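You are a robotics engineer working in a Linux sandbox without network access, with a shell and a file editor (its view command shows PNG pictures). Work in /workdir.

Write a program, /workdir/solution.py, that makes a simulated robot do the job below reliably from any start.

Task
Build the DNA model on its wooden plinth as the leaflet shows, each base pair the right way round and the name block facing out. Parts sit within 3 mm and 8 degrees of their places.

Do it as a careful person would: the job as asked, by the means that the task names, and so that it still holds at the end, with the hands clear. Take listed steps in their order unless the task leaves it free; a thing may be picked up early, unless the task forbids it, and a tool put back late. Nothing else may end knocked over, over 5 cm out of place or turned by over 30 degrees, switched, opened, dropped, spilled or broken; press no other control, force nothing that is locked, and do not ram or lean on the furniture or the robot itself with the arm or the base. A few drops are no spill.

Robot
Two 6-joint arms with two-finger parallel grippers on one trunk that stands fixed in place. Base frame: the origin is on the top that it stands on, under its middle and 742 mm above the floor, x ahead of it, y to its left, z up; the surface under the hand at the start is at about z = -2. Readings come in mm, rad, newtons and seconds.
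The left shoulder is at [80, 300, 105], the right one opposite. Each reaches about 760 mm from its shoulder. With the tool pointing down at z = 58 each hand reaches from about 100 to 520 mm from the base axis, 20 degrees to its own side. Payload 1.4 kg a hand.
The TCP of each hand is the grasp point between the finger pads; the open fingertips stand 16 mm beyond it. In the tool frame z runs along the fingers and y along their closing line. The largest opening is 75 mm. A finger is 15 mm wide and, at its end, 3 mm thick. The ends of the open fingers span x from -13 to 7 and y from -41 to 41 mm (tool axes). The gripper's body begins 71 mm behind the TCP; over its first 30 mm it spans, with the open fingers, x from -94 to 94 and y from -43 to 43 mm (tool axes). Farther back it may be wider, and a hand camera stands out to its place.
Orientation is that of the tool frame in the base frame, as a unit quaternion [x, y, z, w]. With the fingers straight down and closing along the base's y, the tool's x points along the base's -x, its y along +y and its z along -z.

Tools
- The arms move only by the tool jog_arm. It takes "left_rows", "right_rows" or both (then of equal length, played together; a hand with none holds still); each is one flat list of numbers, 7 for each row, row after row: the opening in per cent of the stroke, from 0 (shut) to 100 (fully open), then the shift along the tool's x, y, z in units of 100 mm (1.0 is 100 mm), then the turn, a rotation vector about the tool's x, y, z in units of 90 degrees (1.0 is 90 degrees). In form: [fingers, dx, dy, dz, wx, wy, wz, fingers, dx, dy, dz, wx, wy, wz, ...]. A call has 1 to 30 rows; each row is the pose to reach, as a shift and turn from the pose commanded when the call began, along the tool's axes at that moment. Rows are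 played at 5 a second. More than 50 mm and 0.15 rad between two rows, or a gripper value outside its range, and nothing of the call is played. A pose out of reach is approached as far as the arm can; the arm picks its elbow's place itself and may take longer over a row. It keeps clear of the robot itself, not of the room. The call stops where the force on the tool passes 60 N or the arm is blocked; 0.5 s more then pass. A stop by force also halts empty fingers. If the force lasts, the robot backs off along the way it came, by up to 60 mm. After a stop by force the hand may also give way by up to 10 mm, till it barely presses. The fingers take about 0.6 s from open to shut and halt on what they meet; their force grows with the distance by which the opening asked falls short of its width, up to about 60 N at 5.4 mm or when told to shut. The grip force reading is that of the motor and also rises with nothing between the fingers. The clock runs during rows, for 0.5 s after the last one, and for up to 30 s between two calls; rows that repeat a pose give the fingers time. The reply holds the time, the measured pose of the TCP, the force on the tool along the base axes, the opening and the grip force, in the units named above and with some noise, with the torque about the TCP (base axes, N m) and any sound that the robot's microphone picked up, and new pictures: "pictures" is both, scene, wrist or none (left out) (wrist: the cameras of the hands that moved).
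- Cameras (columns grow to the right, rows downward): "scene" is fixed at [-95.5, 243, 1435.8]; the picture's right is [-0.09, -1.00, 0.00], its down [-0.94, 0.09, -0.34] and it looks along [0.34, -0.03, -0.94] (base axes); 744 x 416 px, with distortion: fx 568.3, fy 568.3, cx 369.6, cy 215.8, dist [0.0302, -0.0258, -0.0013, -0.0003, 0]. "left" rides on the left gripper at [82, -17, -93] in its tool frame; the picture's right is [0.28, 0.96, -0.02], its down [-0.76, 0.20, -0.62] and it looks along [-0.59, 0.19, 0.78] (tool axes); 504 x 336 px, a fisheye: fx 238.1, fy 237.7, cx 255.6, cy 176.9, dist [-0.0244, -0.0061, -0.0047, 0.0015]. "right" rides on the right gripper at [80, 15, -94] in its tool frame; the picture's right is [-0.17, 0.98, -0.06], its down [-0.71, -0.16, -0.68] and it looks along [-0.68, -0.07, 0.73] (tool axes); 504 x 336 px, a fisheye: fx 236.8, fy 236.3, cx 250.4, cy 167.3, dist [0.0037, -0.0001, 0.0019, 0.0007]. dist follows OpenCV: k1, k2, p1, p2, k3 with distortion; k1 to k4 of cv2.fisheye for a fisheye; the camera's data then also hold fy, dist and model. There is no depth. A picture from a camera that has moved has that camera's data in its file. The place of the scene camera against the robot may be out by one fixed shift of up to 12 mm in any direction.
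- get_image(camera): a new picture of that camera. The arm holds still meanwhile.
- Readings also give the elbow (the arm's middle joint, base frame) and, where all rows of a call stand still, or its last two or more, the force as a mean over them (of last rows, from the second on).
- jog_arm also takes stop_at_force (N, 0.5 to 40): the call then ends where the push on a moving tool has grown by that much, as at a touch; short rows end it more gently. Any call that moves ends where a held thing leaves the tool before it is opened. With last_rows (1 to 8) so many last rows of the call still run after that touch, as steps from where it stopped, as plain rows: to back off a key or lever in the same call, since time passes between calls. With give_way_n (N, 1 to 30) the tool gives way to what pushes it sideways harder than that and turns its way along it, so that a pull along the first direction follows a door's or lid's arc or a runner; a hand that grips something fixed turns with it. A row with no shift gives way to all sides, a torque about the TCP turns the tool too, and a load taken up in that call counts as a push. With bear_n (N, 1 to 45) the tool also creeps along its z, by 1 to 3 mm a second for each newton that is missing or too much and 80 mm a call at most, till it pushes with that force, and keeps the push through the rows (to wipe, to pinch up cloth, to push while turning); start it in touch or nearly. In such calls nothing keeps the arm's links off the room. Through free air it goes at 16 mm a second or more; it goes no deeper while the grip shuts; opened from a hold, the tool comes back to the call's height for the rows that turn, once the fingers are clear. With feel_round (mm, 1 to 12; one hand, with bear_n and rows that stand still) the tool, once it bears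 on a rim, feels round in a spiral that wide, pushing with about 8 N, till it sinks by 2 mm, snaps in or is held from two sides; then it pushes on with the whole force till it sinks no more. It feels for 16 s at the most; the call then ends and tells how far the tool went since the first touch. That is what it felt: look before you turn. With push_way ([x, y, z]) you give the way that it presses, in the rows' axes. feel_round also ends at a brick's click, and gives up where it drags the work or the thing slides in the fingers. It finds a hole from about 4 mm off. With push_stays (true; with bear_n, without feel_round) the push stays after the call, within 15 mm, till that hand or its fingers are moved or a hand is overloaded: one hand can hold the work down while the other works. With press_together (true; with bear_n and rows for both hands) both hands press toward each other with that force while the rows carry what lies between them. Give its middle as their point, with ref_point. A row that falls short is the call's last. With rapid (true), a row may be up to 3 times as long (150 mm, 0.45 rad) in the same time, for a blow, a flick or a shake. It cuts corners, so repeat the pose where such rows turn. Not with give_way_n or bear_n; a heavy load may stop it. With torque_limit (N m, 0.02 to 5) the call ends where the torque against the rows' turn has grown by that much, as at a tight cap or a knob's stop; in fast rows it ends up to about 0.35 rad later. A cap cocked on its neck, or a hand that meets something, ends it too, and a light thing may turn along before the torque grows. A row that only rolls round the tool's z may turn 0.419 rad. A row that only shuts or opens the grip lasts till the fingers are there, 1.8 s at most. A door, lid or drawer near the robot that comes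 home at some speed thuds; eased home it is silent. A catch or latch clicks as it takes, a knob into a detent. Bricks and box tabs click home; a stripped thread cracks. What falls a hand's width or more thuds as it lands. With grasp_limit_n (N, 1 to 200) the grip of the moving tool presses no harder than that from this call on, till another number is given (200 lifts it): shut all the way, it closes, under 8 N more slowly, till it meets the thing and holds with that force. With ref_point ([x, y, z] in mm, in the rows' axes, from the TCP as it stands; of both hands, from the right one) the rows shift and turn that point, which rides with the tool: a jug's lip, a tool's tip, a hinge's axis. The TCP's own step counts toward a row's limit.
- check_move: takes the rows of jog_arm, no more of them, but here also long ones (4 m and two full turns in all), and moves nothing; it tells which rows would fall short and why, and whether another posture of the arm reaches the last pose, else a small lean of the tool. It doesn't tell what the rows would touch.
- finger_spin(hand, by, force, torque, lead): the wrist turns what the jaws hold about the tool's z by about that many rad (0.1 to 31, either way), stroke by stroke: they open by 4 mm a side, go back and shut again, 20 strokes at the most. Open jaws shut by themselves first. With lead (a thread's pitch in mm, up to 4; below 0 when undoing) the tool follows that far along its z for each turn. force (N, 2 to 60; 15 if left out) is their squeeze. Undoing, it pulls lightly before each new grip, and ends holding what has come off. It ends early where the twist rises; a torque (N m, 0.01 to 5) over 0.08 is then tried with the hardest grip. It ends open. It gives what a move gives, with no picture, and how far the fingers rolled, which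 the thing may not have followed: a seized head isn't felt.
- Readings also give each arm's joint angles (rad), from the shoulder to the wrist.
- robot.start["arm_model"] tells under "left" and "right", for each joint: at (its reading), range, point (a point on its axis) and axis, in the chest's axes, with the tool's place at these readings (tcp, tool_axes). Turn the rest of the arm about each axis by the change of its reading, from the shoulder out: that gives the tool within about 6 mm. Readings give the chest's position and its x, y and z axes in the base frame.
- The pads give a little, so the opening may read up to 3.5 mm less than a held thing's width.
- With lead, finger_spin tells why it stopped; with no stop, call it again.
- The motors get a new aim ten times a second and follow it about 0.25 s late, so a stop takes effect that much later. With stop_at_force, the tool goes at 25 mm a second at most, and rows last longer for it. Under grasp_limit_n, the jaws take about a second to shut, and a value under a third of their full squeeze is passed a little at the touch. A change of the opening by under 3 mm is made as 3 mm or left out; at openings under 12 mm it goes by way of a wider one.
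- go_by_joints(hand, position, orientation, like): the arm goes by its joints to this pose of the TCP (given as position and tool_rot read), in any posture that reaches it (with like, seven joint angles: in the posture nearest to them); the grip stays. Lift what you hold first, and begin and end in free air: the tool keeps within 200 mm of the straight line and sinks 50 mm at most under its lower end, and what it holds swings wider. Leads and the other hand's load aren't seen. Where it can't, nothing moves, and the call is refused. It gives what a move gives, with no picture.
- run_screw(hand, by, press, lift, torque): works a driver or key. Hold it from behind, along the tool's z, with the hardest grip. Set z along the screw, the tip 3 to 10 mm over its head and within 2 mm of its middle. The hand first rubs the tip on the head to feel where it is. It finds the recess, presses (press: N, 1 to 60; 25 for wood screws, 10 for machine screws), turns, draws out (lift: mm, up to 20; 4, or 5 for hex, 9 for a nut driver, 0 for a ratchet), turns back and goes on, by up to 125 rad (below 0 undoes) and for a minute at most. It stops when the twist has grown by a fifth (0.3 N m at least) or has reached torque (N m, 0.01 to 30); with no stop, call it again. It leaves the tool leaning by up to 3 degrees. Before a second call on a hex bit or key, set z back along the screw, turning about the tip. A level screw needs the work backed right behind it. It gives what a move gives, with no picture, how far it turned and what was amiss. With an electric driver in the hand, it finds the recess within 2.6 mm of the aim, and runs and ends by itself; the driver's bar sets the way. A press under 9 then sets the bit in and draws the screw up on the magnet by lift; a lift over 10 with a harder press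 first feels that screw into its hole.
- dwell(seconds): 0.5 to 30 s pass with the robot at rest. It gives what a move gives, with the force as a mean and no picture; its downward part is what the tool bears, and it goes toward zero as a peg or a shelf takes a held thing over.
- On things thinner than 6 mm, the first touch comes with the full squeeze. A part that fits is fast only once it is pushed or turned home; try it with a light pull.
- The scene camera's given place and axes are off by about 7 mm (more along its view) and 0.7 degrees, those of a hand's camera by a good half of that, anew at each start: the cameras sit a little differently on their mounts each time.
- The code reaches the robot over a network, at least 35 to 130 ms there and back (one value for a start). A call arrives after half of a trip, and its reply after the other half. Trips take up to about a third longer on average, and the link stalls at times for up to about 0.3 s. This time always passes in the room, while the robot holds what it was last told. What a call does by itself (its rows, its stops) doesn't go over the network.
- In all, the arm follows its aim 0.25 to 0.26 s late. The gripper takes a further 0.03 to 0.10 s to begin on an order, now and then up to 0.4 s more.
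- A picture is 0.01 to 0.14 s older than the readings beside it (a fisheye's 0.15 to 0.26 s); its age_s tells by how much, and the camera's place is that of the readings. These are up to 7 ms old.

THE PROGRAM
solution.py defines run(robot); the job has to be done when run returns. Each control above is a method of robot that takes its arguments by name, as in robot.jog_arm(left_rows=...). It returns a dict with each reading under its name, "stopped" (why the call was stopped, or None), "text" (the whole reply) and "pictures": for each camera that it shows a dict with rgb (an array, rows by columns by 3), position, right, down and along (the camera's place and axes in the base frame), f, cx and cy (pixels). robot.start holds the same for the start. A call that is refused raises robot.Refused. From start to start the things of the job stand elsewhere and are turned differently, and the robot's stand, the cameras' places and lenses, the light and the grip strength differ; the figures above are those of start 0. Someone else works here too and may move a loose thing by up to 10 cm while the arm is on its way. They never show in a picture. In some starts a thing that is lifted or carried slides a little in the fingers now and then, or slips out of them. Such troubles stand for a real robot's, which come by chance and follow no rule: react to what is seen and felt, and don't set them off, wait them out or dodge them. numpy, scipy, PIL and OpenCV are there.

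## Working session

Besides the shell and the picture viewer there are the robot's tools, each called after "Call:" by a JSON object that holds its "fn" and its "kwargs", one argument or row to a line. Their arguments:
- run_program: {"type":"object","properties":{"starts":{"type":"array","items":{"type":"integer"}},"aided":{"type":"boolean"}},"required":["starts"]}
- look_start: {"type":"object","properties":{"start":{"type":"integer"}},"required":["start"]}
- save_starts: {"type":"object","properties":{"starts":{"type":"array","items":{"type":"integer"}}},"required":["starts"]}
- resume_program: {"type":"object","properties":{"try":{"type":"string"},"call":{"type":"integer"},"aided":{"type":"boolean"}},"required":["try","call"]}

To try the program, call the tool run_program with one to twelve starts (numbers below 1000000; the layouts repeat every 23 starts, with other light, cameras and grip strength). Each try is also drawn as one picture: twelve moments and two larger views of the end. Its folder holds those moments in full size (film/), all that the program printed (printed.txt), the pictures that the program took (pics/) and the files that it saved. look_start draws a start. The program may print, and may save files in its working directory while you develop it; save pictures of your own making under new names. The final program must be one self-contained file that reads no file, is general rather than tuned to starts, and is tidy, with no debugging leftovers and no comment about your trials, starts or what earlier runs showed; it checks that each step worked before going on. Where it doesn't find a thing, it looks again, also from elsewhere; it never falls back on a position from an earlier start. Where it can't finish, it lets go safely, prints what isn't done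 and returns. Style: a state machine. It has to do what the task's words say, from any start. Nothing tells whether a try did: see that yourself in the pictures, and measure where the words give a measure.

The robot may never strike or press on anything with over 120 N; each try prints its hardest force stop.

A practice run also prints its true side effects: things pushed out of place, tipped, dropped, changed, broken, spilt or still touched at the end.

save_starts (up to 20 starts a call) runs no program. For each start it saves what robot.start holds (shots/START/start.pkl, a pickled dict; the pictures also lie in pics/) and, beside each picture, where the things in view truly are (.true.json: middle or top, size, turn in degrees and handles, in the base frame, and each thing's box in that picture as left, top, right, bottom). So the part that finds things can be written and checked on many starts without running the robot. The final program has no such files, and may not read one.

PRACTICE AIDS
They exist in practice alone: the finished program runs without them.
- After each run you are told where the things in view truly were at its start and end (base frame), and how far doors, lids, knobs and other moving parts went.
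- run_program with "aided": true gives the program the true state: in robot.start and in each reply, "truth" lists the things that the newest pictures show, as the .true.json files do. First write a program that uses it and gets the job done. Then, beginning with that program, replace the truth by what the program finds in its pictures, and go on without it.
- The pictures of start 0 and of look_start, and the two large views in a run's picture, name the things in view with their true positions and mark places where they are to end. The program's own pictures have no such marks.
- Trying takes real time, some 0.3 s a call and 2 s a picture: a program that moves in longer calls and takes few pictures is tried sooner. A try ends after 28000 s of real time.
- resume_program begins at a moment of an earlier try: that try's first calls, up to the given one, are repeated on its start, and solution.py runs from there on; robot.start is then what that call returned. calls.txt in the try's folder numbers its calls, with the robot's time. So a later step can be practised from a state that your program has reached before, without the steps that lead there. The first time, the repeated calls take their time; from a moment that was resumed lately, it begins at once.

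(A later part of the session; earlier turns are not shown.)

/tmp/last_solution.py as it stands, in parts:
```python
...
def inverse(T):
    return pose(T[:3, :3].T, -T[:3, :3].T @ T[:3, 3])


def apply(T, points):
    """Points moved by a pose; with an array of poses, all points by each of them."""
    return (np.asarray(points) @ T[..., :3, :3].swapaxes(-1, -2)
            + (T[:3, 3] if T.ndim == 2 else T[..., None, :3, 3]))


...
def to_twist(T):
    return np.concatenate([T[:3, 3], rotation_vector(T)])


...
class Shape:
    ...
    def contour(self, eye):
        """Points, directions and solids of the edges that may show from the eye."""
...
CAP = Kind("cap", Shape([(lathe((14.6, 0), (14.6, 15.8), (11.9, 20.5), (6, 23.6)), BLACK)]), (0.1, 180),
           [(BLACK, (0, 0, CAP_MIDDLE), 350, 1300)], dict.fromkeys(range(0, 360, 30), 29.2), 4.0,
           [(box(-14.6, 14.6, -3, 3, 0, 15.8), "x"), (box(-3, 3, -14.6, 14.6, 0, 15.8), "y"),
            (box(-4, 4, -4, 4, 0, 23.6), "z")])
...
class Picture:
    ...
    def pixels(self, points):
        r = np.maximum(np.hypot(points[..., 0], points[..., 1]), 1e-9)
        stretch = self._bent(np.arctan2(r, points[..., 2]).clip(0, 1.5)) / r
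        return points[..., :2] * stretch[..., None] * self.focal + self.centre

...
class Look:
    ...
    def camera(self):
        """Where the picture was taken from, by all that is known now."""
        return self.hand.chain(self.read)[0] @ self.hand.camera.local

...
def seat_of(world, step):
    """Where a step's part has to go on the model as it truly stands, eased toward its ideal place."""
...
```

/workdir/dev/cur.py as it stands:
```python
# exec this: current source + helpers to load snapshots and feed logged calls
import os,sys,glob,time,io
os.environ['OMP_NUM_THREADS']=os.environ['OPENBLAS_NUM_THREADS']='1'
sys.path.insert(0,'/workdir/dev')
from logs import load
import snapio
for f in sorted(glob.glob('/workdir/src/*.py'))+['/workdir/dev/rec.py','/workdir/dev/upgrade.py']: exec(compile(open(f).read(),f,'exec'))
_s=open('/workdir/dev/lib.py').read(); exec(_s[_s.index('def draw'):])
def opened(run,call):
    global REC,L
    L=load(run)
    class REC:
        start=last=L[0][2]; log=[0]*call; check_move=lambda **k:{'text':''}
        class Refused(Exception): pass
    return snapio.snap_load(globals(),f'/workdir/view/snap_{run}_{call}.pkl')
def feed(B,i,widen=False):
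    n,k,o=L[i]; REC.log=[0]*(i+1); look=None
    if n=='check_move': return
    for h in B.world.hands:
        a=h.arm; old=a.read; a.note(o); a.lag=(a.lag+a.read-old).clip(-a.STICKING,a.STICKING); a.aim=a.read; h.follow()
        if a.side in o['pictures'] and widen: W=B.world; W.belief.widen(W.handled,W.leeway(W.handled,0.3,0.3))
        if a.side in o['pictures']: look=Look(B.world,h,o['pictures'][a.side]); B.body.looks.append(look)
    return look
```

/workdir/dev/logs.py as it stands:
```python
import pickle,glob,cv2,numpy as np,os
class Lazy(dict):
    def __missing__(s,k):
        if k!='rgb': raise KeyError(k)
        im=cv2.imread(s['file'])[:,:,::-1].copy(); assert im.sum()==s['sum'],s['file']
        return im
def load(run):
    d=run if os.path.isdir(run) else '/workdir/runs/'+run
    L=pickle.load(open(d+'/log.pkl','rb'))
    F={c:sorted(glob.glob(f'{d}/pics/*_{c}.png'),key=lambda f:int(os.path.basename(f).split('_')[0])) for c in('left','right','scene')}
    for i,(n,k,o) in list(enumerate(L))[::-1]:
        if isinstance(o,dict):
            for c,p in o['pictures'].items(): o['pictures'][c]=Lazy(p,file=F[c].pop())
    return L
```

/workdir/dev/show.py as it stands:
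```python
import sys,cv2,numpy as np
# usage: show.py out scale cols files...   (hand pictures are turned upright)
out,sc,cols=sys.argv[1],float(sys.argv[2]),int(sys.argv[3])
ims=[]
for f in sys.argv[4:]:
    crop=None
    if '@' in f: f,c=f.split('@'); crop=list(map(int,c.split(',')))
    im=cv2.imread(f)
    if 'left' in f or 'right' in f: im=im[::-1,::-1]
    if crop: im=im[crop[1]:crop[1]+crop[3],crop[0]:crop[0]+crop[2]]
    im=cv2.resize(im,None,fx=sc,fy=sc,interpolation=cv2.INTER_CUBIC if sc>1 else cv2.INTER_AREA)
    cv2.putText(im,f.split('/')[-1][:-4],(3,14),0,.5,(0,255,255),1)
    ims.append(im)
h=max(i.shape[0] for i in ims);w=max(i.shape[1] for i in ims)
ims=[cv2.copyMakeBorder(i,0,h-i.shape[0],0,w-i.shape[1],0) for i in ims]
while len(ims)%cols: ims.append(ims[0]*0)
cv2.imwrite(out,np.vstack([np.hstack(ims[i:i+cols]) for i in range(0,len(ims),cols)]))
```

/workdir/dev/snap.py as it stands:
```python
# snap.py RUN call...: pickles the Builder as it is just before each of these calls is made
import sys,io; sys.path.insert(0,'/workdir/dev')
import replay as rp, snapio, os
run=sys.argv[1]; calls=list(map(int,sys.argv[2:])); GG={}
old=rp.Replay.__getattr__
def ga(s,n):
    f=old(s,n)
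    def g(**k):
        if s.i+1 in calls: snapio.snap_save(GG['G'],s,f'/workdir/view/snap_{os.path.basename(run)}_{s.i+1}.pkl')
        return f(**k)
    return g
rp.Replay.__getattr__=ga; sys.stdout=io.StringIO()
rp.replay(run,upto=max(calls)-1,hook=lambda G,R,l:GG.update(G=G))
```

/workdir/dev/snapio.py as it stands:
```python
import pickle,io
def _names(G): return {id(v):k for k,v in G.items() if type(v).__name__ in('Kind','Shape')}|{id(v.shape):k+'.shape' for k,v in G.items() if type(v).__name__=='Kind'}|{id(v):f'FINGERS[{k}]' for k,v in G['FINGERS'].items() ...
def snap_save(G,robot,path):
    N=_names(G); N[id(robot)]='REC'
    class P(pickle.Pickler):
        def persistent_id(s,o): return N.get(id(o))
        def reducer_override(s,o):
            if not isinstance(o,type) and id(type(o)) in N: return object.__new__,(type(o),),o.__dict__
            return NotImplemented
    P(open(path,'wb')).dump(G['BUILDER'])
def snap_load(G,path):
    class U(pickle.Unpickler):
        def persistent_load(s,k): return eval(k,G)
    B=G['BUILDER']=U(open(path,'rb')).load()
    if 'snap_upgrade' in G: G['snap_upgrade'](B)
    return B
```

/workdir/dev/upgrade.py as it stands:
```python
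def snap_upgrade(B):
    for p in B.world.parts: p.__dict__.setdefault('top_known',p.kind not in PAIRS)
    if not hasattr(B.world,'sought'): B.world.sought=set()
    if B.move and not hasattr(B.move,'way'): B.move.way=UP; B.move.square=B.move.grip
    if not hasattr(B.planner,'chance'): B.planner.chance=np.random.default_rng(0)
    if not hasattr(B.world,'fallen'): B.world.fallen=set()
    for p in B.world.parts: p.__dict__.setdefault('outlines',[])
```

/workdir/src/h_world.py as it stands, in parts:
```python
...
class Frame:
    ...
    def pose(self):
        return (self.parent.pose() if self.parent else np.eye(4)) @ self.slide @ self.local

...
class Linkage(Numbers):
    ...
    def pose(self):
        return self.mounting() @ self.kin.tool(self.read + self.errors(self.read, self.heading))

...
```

```bash
cd /workdir && cat src/m_skills.py; grep -n "def thumb" -A32 src/l_plan.py
```

```text
# ---------------------------------------------------------------------------
# Moving and looking
# ---------------------------------------------------------------------------


class Setback(Exception):
    """A step did not work out; the state machine decides how to go on."""


def straight(A, B, step):
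    """Poses from A to B, at most step mm or half as many degrees apart."""
    twist = to_twist(inverse(A) @ B)
    count = int(max(np.linalg.norm(twist[:3]), 2 * np.linalg.norm(twist[3:]) / DEG) / step) + 1
    return [A @ from_twist(twist * k / count) for k in range(1, count + 1)]


class Body:
    """The robot's two arms and eyes, working on the shared picture of the world."""

    def __init__(self, robot):
        self.world = World([Arm(robot, side) for side in ("left", "right")], robot.start)
        self.robot, self.hands, self.chance = robot, self.world.hands, np.random.default_rng(0)
        self.looks = [Look(self.world, hand, robot.start["pictures"][hand.arm.side]) for hand in self.hands]

    def sees(self, part):
        return part in self.looks[-1].fits

    def perform(self, scripts, look=False):
        rest = 1 if look else 0
        reply = play(self.robot, {hand.arm: script + script[-1:] * rest for hand, script in scripts.items()}, look)
        for hand in scripts:
            hand.follow()
        if reply["stopped"]:
            raise Setback("the arm was stopped: " + reply["stopped"])
        for hand in scripts if look else ():
            if self.world.handled:
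                self.world.belief.widen(self.world.handled, self.world.leeway(self.world.handled, 0.3, 0.3))
            self.looks = self.looks[-15:] + [Look(self.world, hand, reply["pictures"][hand.arm.side])]

    def riders(self, hand, gap):
        beads, load = hand_beads(hand, gap, 12), self.world.load_of(hand)
        if load:
            beads = np.vstack([beads, carried(load.local, load.shape.beads(12) * self.world.size)])
        return beads

    def set_out(self, hand, posture, opening=None, look=False, onward=()):
        """Goes to a posture if there is a clear way to it and on to further ones; tells whether it did."""
        arm = hand.arm
        if not arm.in_step:
            arm.get_in_step()
            hand.follow()
        opening = arm.opening if opening is None else opening
        goal = posture.clip(arm.kin.low + 0.03, arm.kin.high - 0.03)
        room, riders = Room(self.world, hand), self.riders(hand, max(opening, arm.gap))
        under_way, on_arrival = opening, []
        if opening > arm.opening + 1 and room.gaps(arm.read[None], riders, 12)[0, 0] < 11:
            under_way, on_arrival, riders = arm.opening, [(goal, opening)] * 3, self.riders(hand, arm.gap)
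        hand.bound_for = hand.chain([goal, *onward][-1])[0]
        for margin in (18, 30, 45):
            way = Route(room, goal, riders, margin).find(self.chance)
            if way is None:
                break
            barred = arm.barred([*way, *onward], opening + 4)
            if not barred:
                stride = 28 if self.world.load_of(hand) else 38
                self.perform({hand: [(each, under_way) for each in arm.paced(way, stride)] + on_arrival}, look)
                return True
            if barred == "goal":
                break
        return False

    def travel(self, hand, posture, opening=None, look=False):
        if not self.set_out(hand, posture, opening, look):
            raise Setback("there is no clear way for the %s arm" % hand.arm.side)

    def make_way_for(self, hand):
        """Sends every other hand to rest."""
        for other in self.hands:
            if other is not hand and np.abs(other.arm.aim - other.rest).max() > 0.05:
                self.travel(other, other.rest)

    def glide(self, hand, targets, grip, step, look=False, touching=False):
        """Takes a gripped frame straight through poses, making up for each joint's dead travel.

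        In free air the way starts where the hand is. In touch it starts where the hand was bound
        for, so that the push does not build up from call to call.
        """
        arm = hand.arm
        start = hand.bound_for if touching else hand.jaws.pose()
        way = [start @ inverse(grip)]
        for target in targets:
            way += straight(way[-1], target, step)
        dead = (arm.STICKING - hand.linkage.values[6:12]).clip(0)
        stray = (0.0 if touching else 0.5) * (arm.aim - arm.lag - arm.read)
        at, aim, heading, script = hand.posture_for(start)[0], arm.aim, arm.lag / arm.STICKING, []
        for posture in hand.reach(np.array(way[1:]), grip)[0]:
            change = posture - at
            moving = (np.abs(change) > 8e-4) | (change * heading > 0.6 * np.abs(change))
            aim = aim + moving * (change - stray + (np.sign(change) - heading) * dead)
            at, heading, stray = at + moving * change, np.where(moving, np.sign(change), heading), stray * ~moving
            script.append((aim.clip(arm.kin.low + 0.01, arm.kin.high - 0.01), arm.opening))
        hand.bound_for = hand.chain(at)[0]
        self.perform({hand: script}, look)

    def rise(self, hand, height, way=UP, look=False):
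        tips = shift(z=14)
        self.glide(hand, [shift(*height * way) @ hand.jaws.pose() @ tips], inverse(tips), 8, look)

    def ease_off(self, hand):
        """Takes the push off, so that no fingertip comes to rest on the work and drags it as the jaws open."""
        self.glide(hand, [shift(z=1.2) @ hand.jaws.pose()], np.eye(4), 2, touching=True)

    def push(self, hand, forces):
        """Adds these downward forces, one for each row, to the hand's push. A stop takes the push off."""
        arm = hand.arm
        play(self.robot, {arm: [(arm.aim + arm.bearing_down(arm.read, force), arm.opening) for force in forces]})
        if not arm.in_step:
            hand.troubles.append(hand.bound_for)
            arm.get_in_step()
        hand.follow()

    def set_jaws(self, hand, opening, look=False):
        self.perform({hand: [(hand.arm.aim, opening)] * 3}, look)

    def put_down_here(self, hand):
        """Lowers the load until it rests on whatever is under it, and lets go."""
        load, before = self.world.load_of(hand), np.inf
        while self.world.floor + 1 < load.pose()[2, 3] < before - 2:
            before = load.pose()[2, 3]
            self.rise(hand, -7)
        self.set_jaws(hand, hand.arm.gap + JAW_PLAY)
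        self.world.lose(load)
        self.rise(hand, PICK_HOVER)

    def view_merits(self, hand, cameras, points, normals, distance):
        """For each camera pose and point: how squarely and closely the point would show."""
        picture = Picture(self.robot.start["pictures"][hand.arm.side])
        sight = points - cameras[:, None, :3, 3]
        seen, far = sight @ cameras[:, :3, :3], np.linalg.norm(sight, axis=2)
        back = inverse(hand.camera.local)
        fingers = [(FINGERS[side], back @ shift(y=side * FULL_GAP / 2), 1.0) for side in FINGERS]
        free = (picture.materials(fingers, 8) == TABLE).astype(np.float32)
        free = cv2.erode(free, np.ones((7, 7), np.uint8), borderValue=0)
        shown = cv2.remap(free, picture.pixels(seen).astype(np.float32) / 8 - 0.5, None, cv2.INTER_LINEAR)
        squareness = (-1.3 * (sight * normals).sum(2) / far).clip(0, 1)
        # The helix hides a point whose line of sight passes nearer to its axis than the point lies.
        to_peak = self.world.peak() - points
        share = (sight * to_peak)[..., :2].sum(2) / (sight[..., :2] ** 2).sum(2)
        passing = to_peak - share.clip(-1, 0)[..., None] * sight
        shown *= (passing[..., 2] < 0) | (np.linalg.norm(passing[..., :2], axis=2)
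                                          > np.minimum(np.linalg.norm(to_peak[:, :2], axis=1) - 20, 75))
        return shown * squareness * np.minimum(1.0, distance / far) ** 3

    def free_postures(self, hand, most_lean, most_sideways, count):
        """Postures, drawn at random, that hold the hand well clear of everything."""
        bearing, radius, z, lean, sideways, roll = self.chance.uniform(
            (-1.5, 130, 60, -0.2, -most_sideways, -1.6), (1.5, 540, 330, most_lean, most_sideways, 1.6),
            (count, 6)).T
        R = about(2, bearing) @ about(1, -lean) @ about(0, sideways) @ about(2, roll) @ DOWN[:3, :3]
        p = np.c_[hand.arm.kin.base[:2] + np.c_[radius * np.cos(bearing), radius * np.sin(bearing)], z]
        postures, slack = hand.posture_for(poses(R, p))
        postures = postures[slack > 0.1]
        room = Room(self.world, hand, other_at_rest=True)
        return postures[(room.gaps(postures, hand_beads(hand, FULL_GAP, 40), 36) > (35, 18, 35)).all(1)]

    def view(self, points, normals, weights, distance):
        """Looks at points from where most of their weight shows; returns how well each did."""
        options = []
        for hand in self.hands:
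            postures = self.free_postures(hand, 1.2, 0.5, 1500)
            merits = self.view_merits(hand, hand.chain(postures)[0] @ hand.camera.local, points, normals, distance)
            worth = merits @ weights / (20 + np.abs(postures - hand.arm.aim).sum(1))
            options += [(worth[k], hand, postures[k], merits[k]) for k in np.argsort(-worth)[:3]]
        for _, hand, posture, merits in sorted(options, key=lambda option: -option[0]):
            self.make_way_for(hand)
            if self.set_out(hand, posture, FULL_GAP, look=True):
                return merits
        raise Setback("there is no clear way to a place to look from")

    def view_anew(self, part):
        """Looks at a part from an open side other than the last."""
        middle = self.world.middle_of(part)
        # Only a low view tells the cap's dome from its foot.
        slopes = (0.0, 0.2) if part.kind is CAP and not part.top_known else (0.5, 1.5)
        normals = np.vstack([about(2, np.arange(0, 360, 30) * DEG) @ unit(np.array([1, 0, up])) for up in slopes])
        others = [(each.shape, shift(*-middle) @ each.pose(), self.world.size)
                  for each in self.world.parts if each is not part]
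        last = unit(self.looks[-1].camera()[:3, 3] - middle)
        weights = (trace(others, normals)[1] < 0) - 2 * (normals @ last).clip(0) ** 4
        self.view(np.tile(middle, (len(normals), 1)), normals, weights + 0.1, 200)

    def present(self, hand, part):
        """Turns the underside of a held part to the other hand's camera, low over the table."""
        viewer = self.world.other(hand)
        holds, views = self.free_postures(hand, 2.0, 1.4, 5000), self.free_postures(viewer, 1.5, 1.0, 2500)
        places = hand.chain(holds)[0] @ part.local
        low = (places[:, 2, 3] < 180) & (np.abs(places[:, 1, 3]) < 300) & self.world.is_table(places[:, :2, 3])
        holds, places = holds[low], places[low]
        cameras = viewer.chain(views)[0] @ viewer.camera.local
        worth = self.view_merits(viewer, cameras, places[:, :3, 3], -0.7 * places[:, :3, 2], 150) ** 2
        worth /= 100 + places[:, 2, 3]
        for view, hold in zip(*np.unravel_index(np.argsort(-worth, axis=None)[:3000], worth.shape)):
            own = arm_beads(hand, holds[hold], self.riders(hand, hand.arm.gap))
            other = arm_beads(viewer, views[view], self.riders(viewer, FULL_GAP))
            if ((cdist(own[:, :3], other[:, :3]) - own[:, 3:] - other[:, 3]).min() > 45
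                    and self.set_out(hand, holds[hold])):
                self.travel(viewer, views[view], FULL_GAP, look=True)
                return
        raise Setback("the hands cannot meet to look under the %s" % part.kind.name)


250:    def thumb(self, step, part, force):
251-        """The move that presses the top of a part with a finger's outer face."""
252-        options = []
253-        ends = np.array([self.world.top_of(part, above) for above in (-6, PICK_HOVER)])
254-        for hand in self.world.hands:
255-            arm, room, fist = hand.arm, Room(self.world, hand, part, other_at_rest=True), hand_beads(hand, 0.0, 7)
256-            for side, yaw in itertools.product(FINGERS, np.arange(0, 360, 10) * DEG):
257-                grip = turn(z=yaw) @ DOWN @ turn(x=side * 80 * DEG) @ shift(3, -5 * side, -3)
258-                postures, leans = hand.reach(ends, grip)
259-                strain = arm.bearing_down(postures[0], force)
260-                if leans.max() > DEG or arm.kin.slack(postures[0] + np.outer((0, 1), strain)).min() < 0.08:
261-                    continue
262-                beads = arm_beads(hand, postures, fist)
263-                gap = min(room.clearance(beads[:, beads[0, :, 3] > 0], 25).min(), room.headroom(beads).min(),
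264-                          4 * room.clearance(beads, 8).min())
265-                if gap > 5:
266-                    reach = np.linalg.norm(ends[0, :2, 3] - arm.kin.base[:2])
267-                    cost = reach / 30 + 3 * postures[0, 5] ** 2 + 15 * np.linalg.norm(strain) - gap
268-                    # The robot's guard also bars an aim that lies in its own body.
269-                    aimed_at = carried(hand.chain(postures[:1] + strain)[0], fist)
270-                    cost += 30 * max(abs(postures[0, 4]) - 1.2, 0) - room.clearance(aimed_at, 30, room.trunk)[0] / 2
271-                    options.append((cost + 10 * hand.bad_luck(ends[0] @ grip), Move(hand, part, grip, 0.0, 0.0, step)))
272-        if not options:
273-            raise Setback("no hand can press the %s" % part.kind.name)
274-        DEBUG("thumb", len(options), min(option[0] for option in options))
275-        return min(options, key=lambda option: option[0])[1]
276-
277-    def clear_away(self, part):
278-        picks = {hand: self.pick_costs(hand, part) for hand in self.world.hands}
279-        return self.relay(part, picks, {hand: np.zeros_like(picks[hand]) for hand in picks})[1]
280-
281-    def supply(self, step, parts):
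282-        """The best move of one of the parts to the step's seat, or toward it; or None."""
```

```bash
cd /workdir && (time python dev/snap.py runs/052_start314 382 389 412) 2>&1 | tail -5; python dev/show.py view/b.png 1 1 runs/052_start314/film/11_887s.png
```

```text
real	2m24.074s
user	2m20.602s
sys	0m3.901s
```

View /workdir/runs/052_start314/film.png

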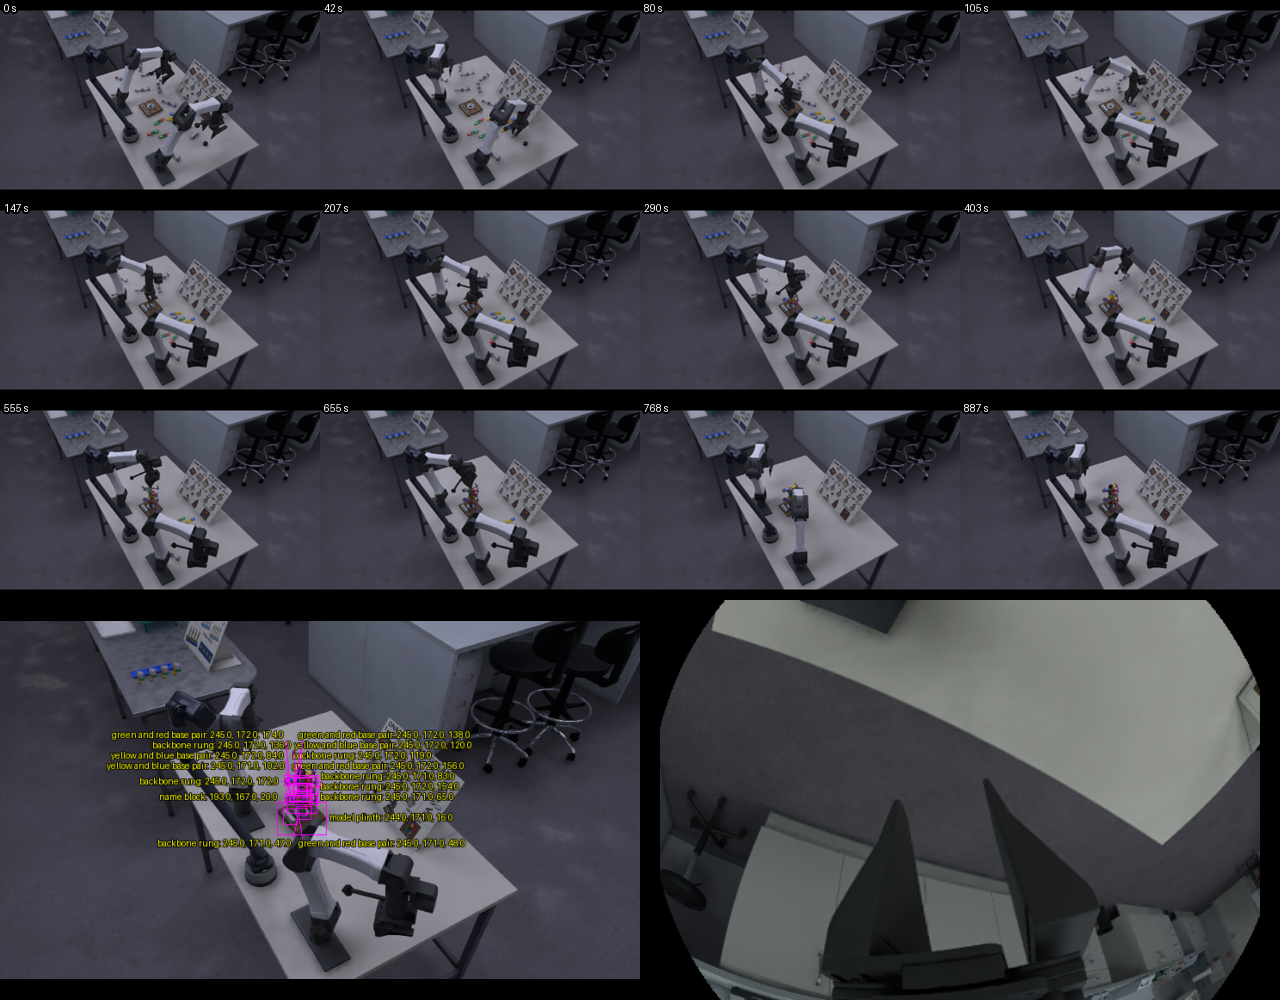

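```bash
cd /workdir && cat > /tmp/t7.py <<'E'
exec(open('/workdir/dev/cur.py').read())
rows=[]
for call in (382,389,412):
    B=BUILDER=opened('052_start314',call); cap=[p for p in B.world.parts if p.kind is CAP][0]
    look=feed(B,call,True)
    st=B.steps[-1]; seat=seat_of(B.world,st)
    print(call,np.round(to_twist(inverse(seat)@cap.pose()),2), look.fits[cap].quality)
    im=np.ascontiguousarray((255*(look.picture.raw[...,::-1]/255)**0.6).astype(np.uint8)); S=7
    back=inverse(look.camera())
    c=look.picture.pixels(apply(back,cap.pose()[:3,3])).astype(int)
    im=cv2.resize(im,None,fx=S,fy=S,interpolation=cv2.INTER_CUBIC); raw=im.copy()
    for T,col in ((cap.pose(),(0,0,255)),(seat,(0,255,0))):
        P=back@T; pts,_,_=CAP.shape.contour(inverse(P)[:3,3]/B.world.size)
        for p in look.picture.pixels(apply(P,pts*B.world.size)): cv2.circle(im,tuple((S*(p+.5)).astype(int).tolist()),1,col,-1)
    sl=(slice(S*(c[1]-32),S*(c[1]+32)),slice(S*(c[0]-32),S*(c[0]+32)))
    rows.append(np.vstack([raw[sl],im[sl]]))
cv2.imwrite('view/a.png',np.hstack(rows))
E
python /tmp/t7.py
```

```text
Traceback (most recent call last):
  File "/tmp/t7.py", line 5, in <module>
    look=feed(B,call,True)
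  File "<string>", line 21, in feed
  File "/workdir/src/h_world.py", line 279, in leeway
    if part.parent is self.table:
       ^^^^^^^^^^^
AttributeError: 'NoneType' object has no attribute 'parent'
```

View /workdir/view/a.png

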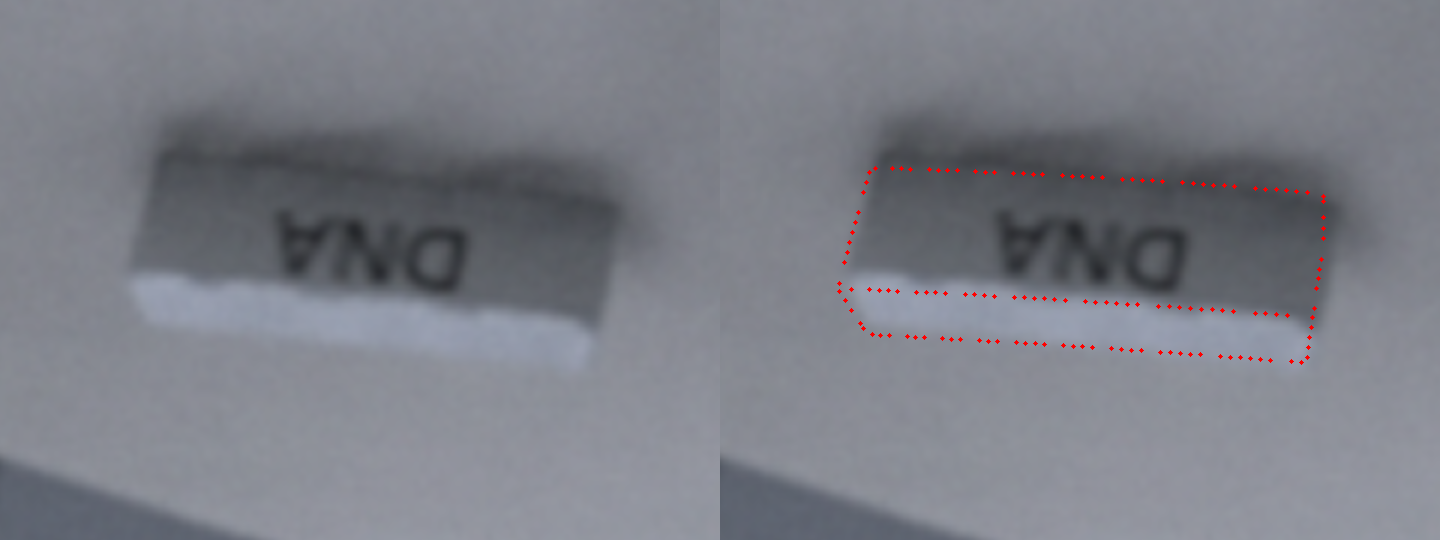

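```bash
cd /workdir && sed -i 's/feed(B,call,True)/feed(B,call,B.world.handled is not None)/' /tmp/t7.py && python /tmp/t7.py
```

```text
382 [-0.85  0.52  5.38 -0.   -0.    0.01] 0.7352941176470589
389 [-1.01  1.32  4.52 -0.01  0.    0.02] 0.7391304347826086
412 [-1.41  1.2   4.1  -0.07  0.02  0.01] 0.746268656716418
```

View /workdir/view/a.png

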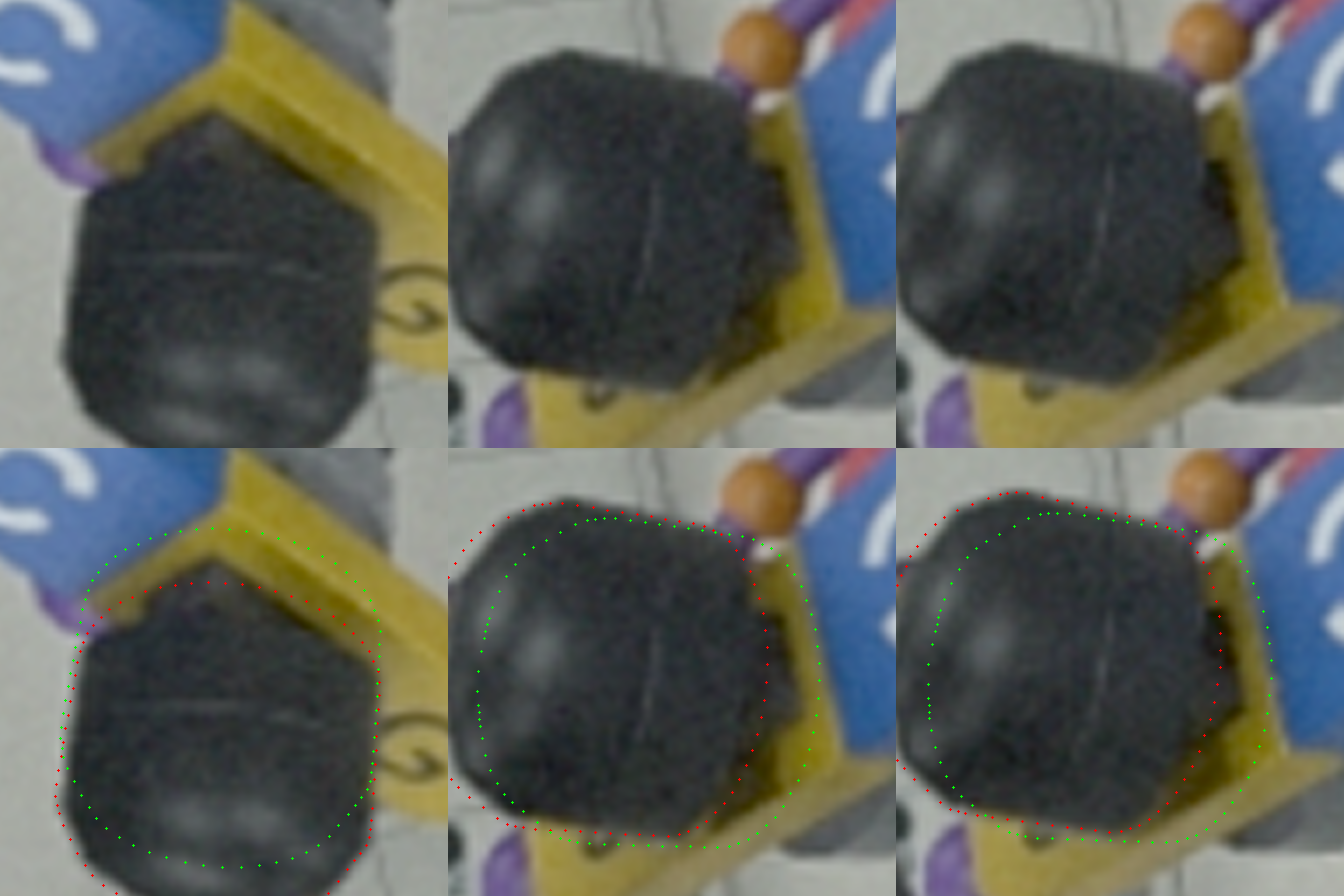

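```bash
cd /workdir && cat src/g_arm.py | sed -n 1,110p; for d in runs/0[2-5]*_start*; do if [ -f $d/trace.txt ]; then n=$(grep -c "thumb on" $d/trace.txt); if [ $n -ge 2 ]; then echo -n "$(basename $d) n=$n: "; awk '/thumb on/{f=1} f&&/ insert /{printf "%s ", $3} f&&/STOPPED/{printf "[stop r%s] ", $6}' $d/trace.txt; echo; fi; fi; done | cut -c1-160; ls -d runs/0[2-5]*_start*/trace.txt | wc -l
```

```text
# ---------------------------------------------------------------------------
# Driving an arm
# ---------------------------------------------------------------------------

FULL_GAP = 75.0
DOWN = np.diag([-1.0, 1.0, -1.0, 1.0])


class Arm:
    """Keeps one arm's readings and the posture it was last told, and turns postures into rows."""

    # Friction leaves each joint about this far short of its aim.
    STICKING = np.array([1.8, 4.8, 4.6, 4.5, 2.6, 2.3]) * 1e-3
    # How hard each joint pulls toward its aim, in N mm for a rad.
    STIFFNESS = np.array([80, 80, 80, 10, 10, 10]) * 1e3

    def __init__(self, robot, side):
        self.robot, self.side = robot, side
        self.kin = Kinematics(robot.start, side)
        self.note(robot.start)
        self.aim, self.lag, self.opening = self.read, np.zeros(6), FULL_GAP
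        self.in_step = False

    def note(self, reply):
        quaternion = reply[self.side + "_tool_rot"]
        self.tool = pose(Rotation.from_quat(quaternion).as_matrix(), reply[self.side + "_position"])
        self.read = self.kin.solve(self.tool)[0]
        self.gap, self.joint_angles = reply[self.side + "_finger_gap"], reply[self.side + "_joint angles"]
        self.force = np.array(reply[self.side + "_contact_force"], float)

    def get_in_step(self):
        """Rows count from the commanded pose; only a move to an absolute pose makes it known."""
        for margin in (0.05, 0.15, 0.3):
            posture = self.read.clip(self.kin.low + margin, self.kin.high - margin)
            T = self.kin.tool(posture)
            try:
                reply = self.robot.go_by_joints(
                    hand=self.side, position=T[:3, 3].tolist(), like=list(self.joint_angles),
                    orientation=Rotation.from_matrix(T[:3, :3]).as_quat().tolist())
            except self.robot.Refused:
                continue
            self.note(reply)
            self.in_step = not reply["stopped"]
            self.aim = posture if self.in_step else self.read
            return

    def paced(self, postures, stride):
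        """The way through the postures, in rows of at most stride mm that start and end gently."""
        corners = np.vstack([self.aim, postures])
        shares = np.linspace(0, 1, 9)[1:, None, None]
        fine = corners[:-1] + shares * np.diff(corners, axis=0)
        fine = np.vstack([self.aim, fine.transpose(1, 0, 2).reshape(-1, 6)])
        T = self.kin.tool(fine)
        step = np.maximum(np.linalg.norm(np.diff(T[:, :3, 3], axis=0), axis=1),
                          200 * np.linalg.norm(np.diff(T[:, :3, :3], axis=0), axis=(1, 2)))
        gone = np.r_[0.0, np.cumsum(step + 1e-9)]
        for count in itertools.count(1):
            speeds = np.minimum(np.arange(1, count + 1), np.arange(count, 0, -1)).clip(0, 3) / 3
            if speeds.sum() * stride >= gone[-1]:
                break
        marks = np.cumsum(speeds) / speeds.sum() * gone[-1]
        return list(np.transpose([np.interp(marks, gone, joint) for joint in fine.T]))

    def bearing_down(self, posture, force):
        """How far beyond a posture the joints must aim for the TCP to push straight down."""
        return -force * self.kin.jacobian(posture, self.kin.tool(posture)[:3, 3])[2] / self.STIFFNESS

    def rows(self, script):
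        back, rows, turned = inverse(self.kin.tool(self.aim)), [], np.zeros(3)
        for posture, opening in script:
            moved, shortest = to_twist(back @ self.kin.tool(posture)).reshape(2, 3)
            beyond_half_turn = np.linalg.norm(shortest - turned) > 4
            turned = shortest - 2 * np.pi * unit(shortest) if beyond_half_turn else shortest
            rows += [100 * min(opening / FULL_GAP, 1), *moved / 100, *turned / (90 * DEG)]
        return [float(value) for value in rows]

    def barred(self, postures, opening):
        """Whether the robot's guard against meeting itself bars the "way" through postures, or its "goal"."""
        rows = self.rows([(posture, opening) for posture in postures[::-1 - len(postures) // 30][::-1]])
        text = self.robot.check_move(**{self.side + "_rows": rows})["text"]
        if "would meet" not in text:
            return None
        return "goal" if "no clear posture" in text else "way"

    def played(self, script, reply):
        self.note(reply)
        for posture, self.opening in script:
            self.lag = (self.lag + posture - self.aim).clip(-self.STICKING, self.STICKING)
            self.aim = posture
        if reply["stopped"]:
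            self.aim, self.in_step = self.read, False


def play(robot, scripts, look=False):
    """Plays a list of (posture, opening) on each arm at once, and returns the last reply."""
    length = max(len(script) for script in scripts.values())
    for first in range(0, length, 30):
        pieces = {arm: (script + script[-1:] * length)[first:min(first + 30, length)]
                  for arm, script in scripts.items()}
        call = {"pictures": "wrist"} if look and first + 30 >= length else {}
        reply = robot.jog_arm(**call, **{arm.side + "_rows": arm.rows(pieces[arm]) for arm in pieces})
        if "out of reach" in reply["text"]:
            reply = {**reply, "stopped": reply["stopped"] or "a row fell short"}
        for arm in pieces:
            arm.played(pieces[arm], reply)
        if reply["stopped"]:
            break
    return reply


022_start51 n=4: 4.60 4.57 4.43 4.34 
022_start61 n=2: 4.01 0.20 
024_start71 n=2: 2.06 0.54 
024_start74 n=5: 4.80 2.40 1.46 1.45 1.15 
024_start75 n=2: 13.39 -3.00 -0.27 
027_start84 n=2: 4.38 0.19 
027_start95 n=3: 4.49 1.76 0.19 
027_start97 n=3: 4.48 4.07 -0.47 
028_start100 n=2: 2.78 0.41 
028_start90 n=2: 4.59 -0.26 
028_start99 n=2: 4.82 0.59 
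029_start112 n=3: 4.91 4.87 0.22 
035_start133 n=2: 5.26 0.27 
035_start135 n=2: 4.69 0.67 
040_start229 n=2: 4.39 0.60 
045_start229 n=2: 4.08 -0.26 
045_start5013 n=3: 4.63 4.59 0.28 
052_start314 n=5: 4.52 4.41 [stop r15] 4.22 [stop r13] 4.12 [stop r14] 4.10 
052_start325 n=3: 4.73 1.88 0.48 
052_start332 n=2: 4.77 -0.20 
148
```

```bash
cd /workdir && cat > /tmp/t8.py <<'E'
exec(open('/workdir/dev/cur.py').read())
L=load('052_start314')
for i in range(385,413):
    n,k,o=L[i]
    if n!='jog_arm': continue
    r=np.reshape(k['left_rows'],(-1,7))
    print(i,len(r),np.round(np.abs(r[:,1:4]).max(0)*100,1),np.round(np.abs(r[:,4:]).max(0)*90,1),np.round(o['left_position'],1),np.round(o['left_contact_force'],1),np.round(o['left_joint angles'],2), (o['stopped'] or '')[:20])
print(L[398][2]['text'][:1200])
E
python /tmp/t8.py; cat dev/hard.py; cat runs/052_start314/printed.txt | tail -5
```

```text
385 7 [ 1.1 27.6  2.3] [0.3 0.1 0.3] [255.6 164.5 230.6] [1.4 0.3 0.5] [-0.18 -0.55  0.    2.39  0.6   0.28  0.74] 
386 5 [2.  9.8 1.8] [0.2 0.2 0.7] [257.1 165.4 221. ] [-0.7  0.1  0.9] [-0.18 -0.54  0.    2.43  0.55  0.27  0.74] 
387 4 [ 3.6 12.9  2. ] [2.6 1.5 0.9] [256.4 165.7 220.4] [-0.1  0.3  4.2] [-0.18 -0.52  0.    2.42  0.58  0.26  0.71] 
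388 27 [11.2 75.   4.9] [16.2  6.2  3.9] [256.  165.9 221.4] [-0.4 -1.5 -1.6] [-0.19 -0.52  0.    2.43  0.56  0.25  0.74] 
389 5 [ 1.8 21.7  2. ] [0.8 0.2 0.4] [256.1 163.6 239.3] [-1.3  0.6 -1.1] [-0.17 -0.54  0.    2.35  0.64  0.28  0.74] 
390 4 [ 1.5 13.9  0.9] [0.8 0.3 0.2] [256.8 165.8 228.3] [ 0.1 -0.3  0.2] [-0.18 -0.52  0.    2.39  0.61  0.26  0.71] 
391 4 [2.5 6.7 2.5] [0.2 0.5 0.4] [254.6 164.  221.4] [0.7 2.1 0.9] [-0.18 -0.54  0.    2.43  0.56  0.27  0.74] 
392 4 [ 3.7 12.9  2. ] [2.6 1.5 0.9] [254.1 164.3 220. ] [ 0.3 -0.6  4.1] [-0.18 -0.54  0.    2.43  0.58  0.28  0.72] 
393 27 [ 10.6 106.2   5. ] [23.2  7.6  5.5] [253.4 162.5 221.5] [-1.2 -1.4 -1.6] [-0.17 -0.54  0.    2.43  0.56  0.27  0.74] 
394 5 [ 4.  18.6  3.8] [0.4 0.8 0.7] [257.6 164.  238.7] [ 0.5 -0.4 -0.7] [-0.18 -0.54  0.    2.36  0.63  0.28  0.75] 
395 4 [ 1.7 12.   1.9] [0.7 0.6 0.7] [256.4 164.2 228.7] [-0.1 -0.3  1.5] [-0.18 -0.54  0.    2.4   0.59  0.27  0.74] 
396 5 [0.2 8.  1.2] [0.  0.  0.2] [256.2 165.4 220.9] [-0.3 -0.1 -0.4] [-0.18 -0.53  0.    2.42  0.57  0.27  0.72] 
397 4 [ 3.8 12.9  2. ] [2.6 1.5 0.9] [256.1 165.4 220.2] [ 0.8 -1.2  4.1] [-0.18 -0.53  0.    2.43  0.57  0.27  0.72] 
398 27 [ 10.9 139.8   7.5] [31.3  8.5  6.7] [250.1 164.4 220.9] [-1.4 -0.8 -0.1] [-0.19 -0.52  0.    2.44  0.58  0.22  0.72] stopped in row 15 (l
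400 5 [ 1.8 20.1  0.6] [2.4 2.1 1.6] [252.8 162.2 239.3] [ 1.1  0.3 -1.6] [-0.17 -0.55  0.    2.36  0.64  0.28  0.75] 
401 4 [ 3.7 13.8  0.8] [0.5 0.1 0.1] [256.2 164.8 227.8] [0.1 0.  0.8] [-0.18 -0.53  0.    2.39  0.61  0.27  0.72] 
402 4 [1.3 6.  0.6] [0.2 0.2 0.4] [255.4 165.1 221.5] [-0.3  0.9  1.4] [-0.18 -0.53  0.    2.42  0.58  0.27  0.72] 
403 4 [ 4.  12.9  2.1] [2.6 1.6 0.9] [255.8 166.1 220.3] [0.2 0.  3.7] [-0.19 -0.54  0.    2.43  0.57  0.27  0.73] 
404 27 [ 11.2 165.4  16. ] [37.6  8.9  8. ] [249.3 164.5 222.5] [-0.2 -0.2 -0.2] [-0.19 -0.53  0.    2.45  0.57  0.21  0.72] stopped in row 13 (l
406 5 [ 2.9 18.8  0.8] [2.8 1.8 0.5] [253.7 162.5 240.7] [-0.9 -0.3 -0.9] [-0.17 -0.55  0.    2.35  0.65  0.28  0.74] 
407 4 [ 3.5 14.7  1.3] [0.7 0.3 0.3] [256.9 164.6 226. ] [ 0.3 -0.3 -0.9] [-0.18 -0.54  0.    2.41  0.57  0.27  0.75] 
408 4 [1.4 5.6 0.3] [0.1 0.2 0.5] [255.  165.2 221.9] [ 0.5 -0.8 -0.2] [-0.18 -0.55  0.    2.43  0.56  0.27  0.74] 
409 4 [ 3.7 12.8  2. ] [2.6 1.5 0.9] [254.5 164.9 219.8] [0.3 0.5 3.7] [-0.18 -0.55  0.    2.44  0.56  0.27  0.73] 
410 27 [ 10.6 165.1  16. ] [37.6  8.6  8. ] [248.3 163.3 222.6] [ 0.3 -0.1  0.9] [-0.18 -0.53  0.    2.44  0.56  0.21  0.71] stopped in row 14 (l
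412 5 [ 4.8 18.6  0.6] [2.6 2.  0.3] [254.1 161.7 238.1] [ 0.3  0.  -0.9] [-0.17 -0.55  0.    2.37  0.62  0.27  0.77] 
clock: 858.5
left_position: [250.1, 164.4, 220.9]
left_tool_rot: [-0.147, 0.751, -0.639, 0.079]
left_contact_force: [-1.4, -0.8, -0.1]
left_torque: [0.01, -0.01, -0.04]
left_finger_gap: 0.0
left_finger_force: 33.6
left_joint angles: [-0.187, -0.517, 0.0, 2.442, 0.585, 0.215, 0.716]
left_elbow: [-49.0, 279.0, 334.8]
right_position: [168.7, -429.3, 158.6]
right_tool_rot: [0.422, 0.906, -0.017, 0.032]
right_contact_force: [0.3, -0.2, 0.1]
right_torque: [-0.03, -0.02, -0.03]
right_finger_gap: 41.0
right_finger_force: 0.1
right_joint angles: [-0.869, -0.279, 0.0, 1.922, 1.429, 1.574, 0.002]
right_elbow: [26.0, -259.8, 359.1]
left joints allow a turn about the tool's z of: [2.967, -1.396]
chest position: [-0.1, 0.1, 105.1]
chest axes: [[1.0, 0.0, 0.0], [0.0, 1.0, 0.0], [0.0, 0.0, 1.0]]
stops so far: 1
stopped in row 15 (left hand): the arm was blocked (hand on something outside); the commanded pose is now the measured one

Builder.PRESSES=(53,53,53,53)
24 moves 0 setbacks; Not done: cap is not in.
```

```bash
cd /workdir; grep -h -A1 "STOPPED\|thumb on" runs/030_start*/trace.txt | grep -v "^--" | cut -c1-90; cat src/f_kinematics.py; cat dev/mk.sh dev/rec.py | head -70
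```

```text
  [331] thumb on [ 1.26  0.93 -0.8 ] [-1.5 -0.4  6.4] 
  [333] insert 0.07 F [ 0.4 -0.5  0.1] q 0.87/67 0.73/75
  [334] thumb on [ 0.27 -0.35 -1.89] [-1.1 -0.4  3.7] 
  [336] insert -0.05 F [ 0.4 -0.1 -0.1] q 0.92/63 0.87/66
  [348] thumb on [-0.81  0.23 -1.26] [ 1.  -1.3  3.6] 
  [350] insert 0.02 F [ 0.6  0.4 -2. ] q 0.91/68 0.83/82
  [377] thumb on [-0.68  0.17 -1.63] [ 2.4 -0.6  4.6] 
  [379] insert 0.02 F [ 0.3 -0.1 -0.1] q 0.95/77 0.94/109
STOPPED 116 stopped in row 5 (left hand): the held thing left the tool; the commanded pose
Setback: the arm was stopped: stopped in row 5 (left hand): the held thing left the tool; 
  [358] thumb on [-1.11  0.53 -1.28] [-0.1  0.5  4. ] 
  [360] insert 0.16 F [-1.3 -0.7 -1.8] q 0.98/65 0.87/75
  [315] thumb on [ 0.3  -1.36 -2.53] [0.  0.6 3.8] 
  [317] insert -0.09 F [ 0.3  0.5 -1.6] q 0.96/69 0.76/75
# ---------------------------------------------------------------------------
# The arms' kinematics
# ---------------------------------------------------------------------------


def poses(R, p):
    T = np.zeros(np.broadcast_shapes(R.shape[:-2], np.shape(p)[:-1]) + (4, 4))
    T[..., :3, :3], T[..., :3, 3], T[..., 3, 3] = R, p, 1.0
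    return T


class Kinematics:
    """One arm, with the joints swing, shoulder, elbow, wrist, side and roll.

    All methods take a single posture or pose as well as an array of them.
    """

    AXES = (2, 1, 1, 1, 0, 2)

    def __init__(self, start, side):
        model, moving = start["arm_model"][side], [0, 1, 3, 4, 5, 6]
        chest = np.round(start["chest position"])
        point, axis = np.array(model["point"])[moving] + chest, np.array(model["axis"])[moving]
        u, _, vt = np.linalg.svd(np.transpose(model["tool_axes"]))
        tool = pose(u @ vt, model["tcp"] + chest)
        centre = point[5] + axis[5] * ((point[4] - point[5]) @ axis[5])
        lengths = np.linalg.norm(np.diff([*point[1:4], centre], axis=0), axis=1)
        self.base = np.r_[point[0, :2], point[1, 2]]
        self.links = np.array([(np.linalg.norm(point[1] - self.base), 0, 0), *np.outer(lengths, UP),
                               (0, 0, 0), -apply(inverse(tool), centre)])
        posture = self.solve(tool)[0]
        sense = np.sign((self.chain(posture)[2] * axis).sum(1))
        travel = np.array(model["range"])[moving] - np.array(model["at"])[moving, None]
        self.low, self.high = np.sort(posture[:, None] + sense[:, None] * travel).T

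    def chain(self, q):
        """The tool's pose, a point on each joint's axis, and the axes."""
        R, p, points, axes = np.eye(3), self.base + np.zeros(q.shape[:-1] + (3,)), [], []
        for joint, axis in enumerate(self.AXES):
            R = R @ about(axis, q[..., joint])
            points.append(p)
            axes.append(R[..., axis])
            p = p + R @ self.links[joint]
        return poses(R, p), np.stack(points, -2), np.stack(axes, -2)

    def tool(self, q):
        return self.chain(q)[0]

    def jacobian(self, q, point):
        """How a point that rides with the tool shifts and turns with each joint."""
        _, points, axes = self.chain(q)
        return np.vstack([np.cross(axes, point - points).T, axes.T])

    def solve(self, T):
        """The posture for a pose of the tool, and by how many mm the arm is too short for it."""
        centre = T[..., :3, 3] - T[..., :3, :3] @ self.links[5] - self.base
        swing = np.arctan2(centre[..., 1], centre[..., 0])
        M = about(2, -swing) @ T[..., :3, :3]
        pitch = np.arctan2(M[..., 0, 2], M[..., 2, 2]) % (2 * np.pi)
        side, roll = -np.arcsin(M[..., 1, 2].clip(-1, 1)), np.arctan2(M[..., 1, 0], M[..., 1, 1])
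        upper, fore, wrist = self.links[1:4, 2]
        out = np.hypot(centre[..., 0], centre[..., 1]) - self.links[0, 0] - wrist * np.sin(pitch)
        up = centre[..., 2] - wrist * np.cos(pitch)
        span = np.hypot(out, up)
        elbow = np.arccos(((span ** 2 - upper ** 2 - fore ** 2) / (2 * upper * fore)).clip(-1, 1))
        shoulder = np.arctan2(out, up) - np.arctan2(fore * np.sin(elbow), upper + fore * np.cos(elbow))
        q = np.stack([swing, shoulder, elbow, pitch - shoulder - elbow, side, roll], -1)
        return q, np.maximum(span - upper - fore, 0.0)

    def slack(self, q):
        """The angle that is left to the nearest joint limit."""
        return np.minimum(q - self.low, self.high - q).min(-1)


cd /workdir; cat src/*.py dev/rec.py $@ > solution.py; python -c "import ast;ast.parse(open('solution.py').read())"; cp solution.py /tmp/last_solution.py


import pickle, traceback, time
np.set_printoptions(precision=2,suppress=True,linewidth=200)
VERBOSE=False
def DEBUG(*a):
    f=lambda x: f'{x[:3]} {x[3:]/DEG}' if isinstance(x,np.ndarray) and x.shape==(6,) else f'{x:.2f}' if isinstance(x,float) else x
    x=''
    if a[0] in('approach','align','insert','released'):
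        m=BUILDER.move; lk=BUILDER.body.looks[-1]; q=lambda p:(lambda f:f'{f.quality:.2f}/{f.count}' if f else '-')(lk.fits.get(p) or lk.misfits.get(p))+'!'*(p not in lk.fits)
        x=f'F {m.hand.arm.force} q {q(m.part)} {q(m.step.under.part if m.step and m.step.under else BUILDER.world.plinth)}'
    print(f'  [{len(REC.log)-1}]',*map(f,a),x)
def _wrap(cls,name,before):
    old=getattr(cls,name)
    def new(self,*a,**k): before(self,*a,**k); return old(self,*a,**k)
    setattr(cls,name,new)
def _b(s): global BUILDER; BUILDER=s
_wrap(Builder,'run',_b)
def _a(s):
    m=s.move; G=m.grip
    print(f'[{len(REC.log)-1}] t={REC.last["clock"]:.0f} MOVE',m.hand.arm.side,m.part.kind.name,m.part.pose()[:3,3].round(),'->',m.step.name if m.step else 'RESCUE tilt %.0f'%(tilt_of(m.part.pose())/DEG) if m.spot is None else m.spot[:2,3].round(),f'w {m.width:.1f} lean {np.arcsin(G[2,0])/DEG:.0f}')
_wrap(Builder,'approach',_a)
_wrap(World,'lose',lambda s,p:DEBUG('LOSE',p.kind.name,p.pose()[:3,3].round(),p.sightings))
_wrap(World,'add',lambda s,k,T,*a,**kw:len(REC.log)>8 and DEBUG('ADD',k.name,T[:3,3].round(),tilt_of(T)/DEG))
_wrap(Builder,'search',lambda s:DEBUG('SEARCH',[k.name for k in s.missing()]))
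class Rec:
    def __init__(s,robot):
        s.r=robot; s.log=[]; s.start=robot.start; s.Refused=robot.Refused; s.add('start',{},robot.start); s.last=robot.start
    def add(s,n,k,o):
        if isinstance(o,dict): o={**o,'pictures':{c:{a:b for a,b in p.items() if a!='rgb'}|{'sum':int(np.asarray(p['rgb']).sum())} for c,p in (o.get('pictures') or {}).items()}}
        s.log.append((n,k,o))
    def __getattr__(s,n):
        def f(**k):
            try: o=getattr(s.r,n)(**k)
            except s.Refused as e:
                s.add(n,k,str(e)); print('REFUSED',n,e); raise
            s.add(n,k,o)
            if 'clock' in o: s.last=o
            if o.get('stopped'): print('STOPPED',len(s.log)-1,o['stopped'])
            for l in o.get('text','').split('\n'):
                if not l.startswith(('clock','left_','right_','chest','left joints','right joints')) and '.png' not in l and l.strip() and not l.startswith(('stop','every row')): print('  TEXT',len(s.log)-1,l[:200])
            return o
        return f
_run=run
def run(robot):
    global REC
    import sys
    REC=R=Rec(robot); so=sys.stdout; sys.stdout=f=open('trace.txt','w')
    try: _run(R)
    except Exception: print(traceback.format_exc())
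    finally: pickle.dump(R.log,open('log.pkl','wb')); sys.stdout=so; f.close()
    L=open('trace.txt').read().split('\n'); print(sum('MOVE' in l for l in L),'moves',sum('Setback' in l for l in L),'setbacks;',L[-2][:70])
```

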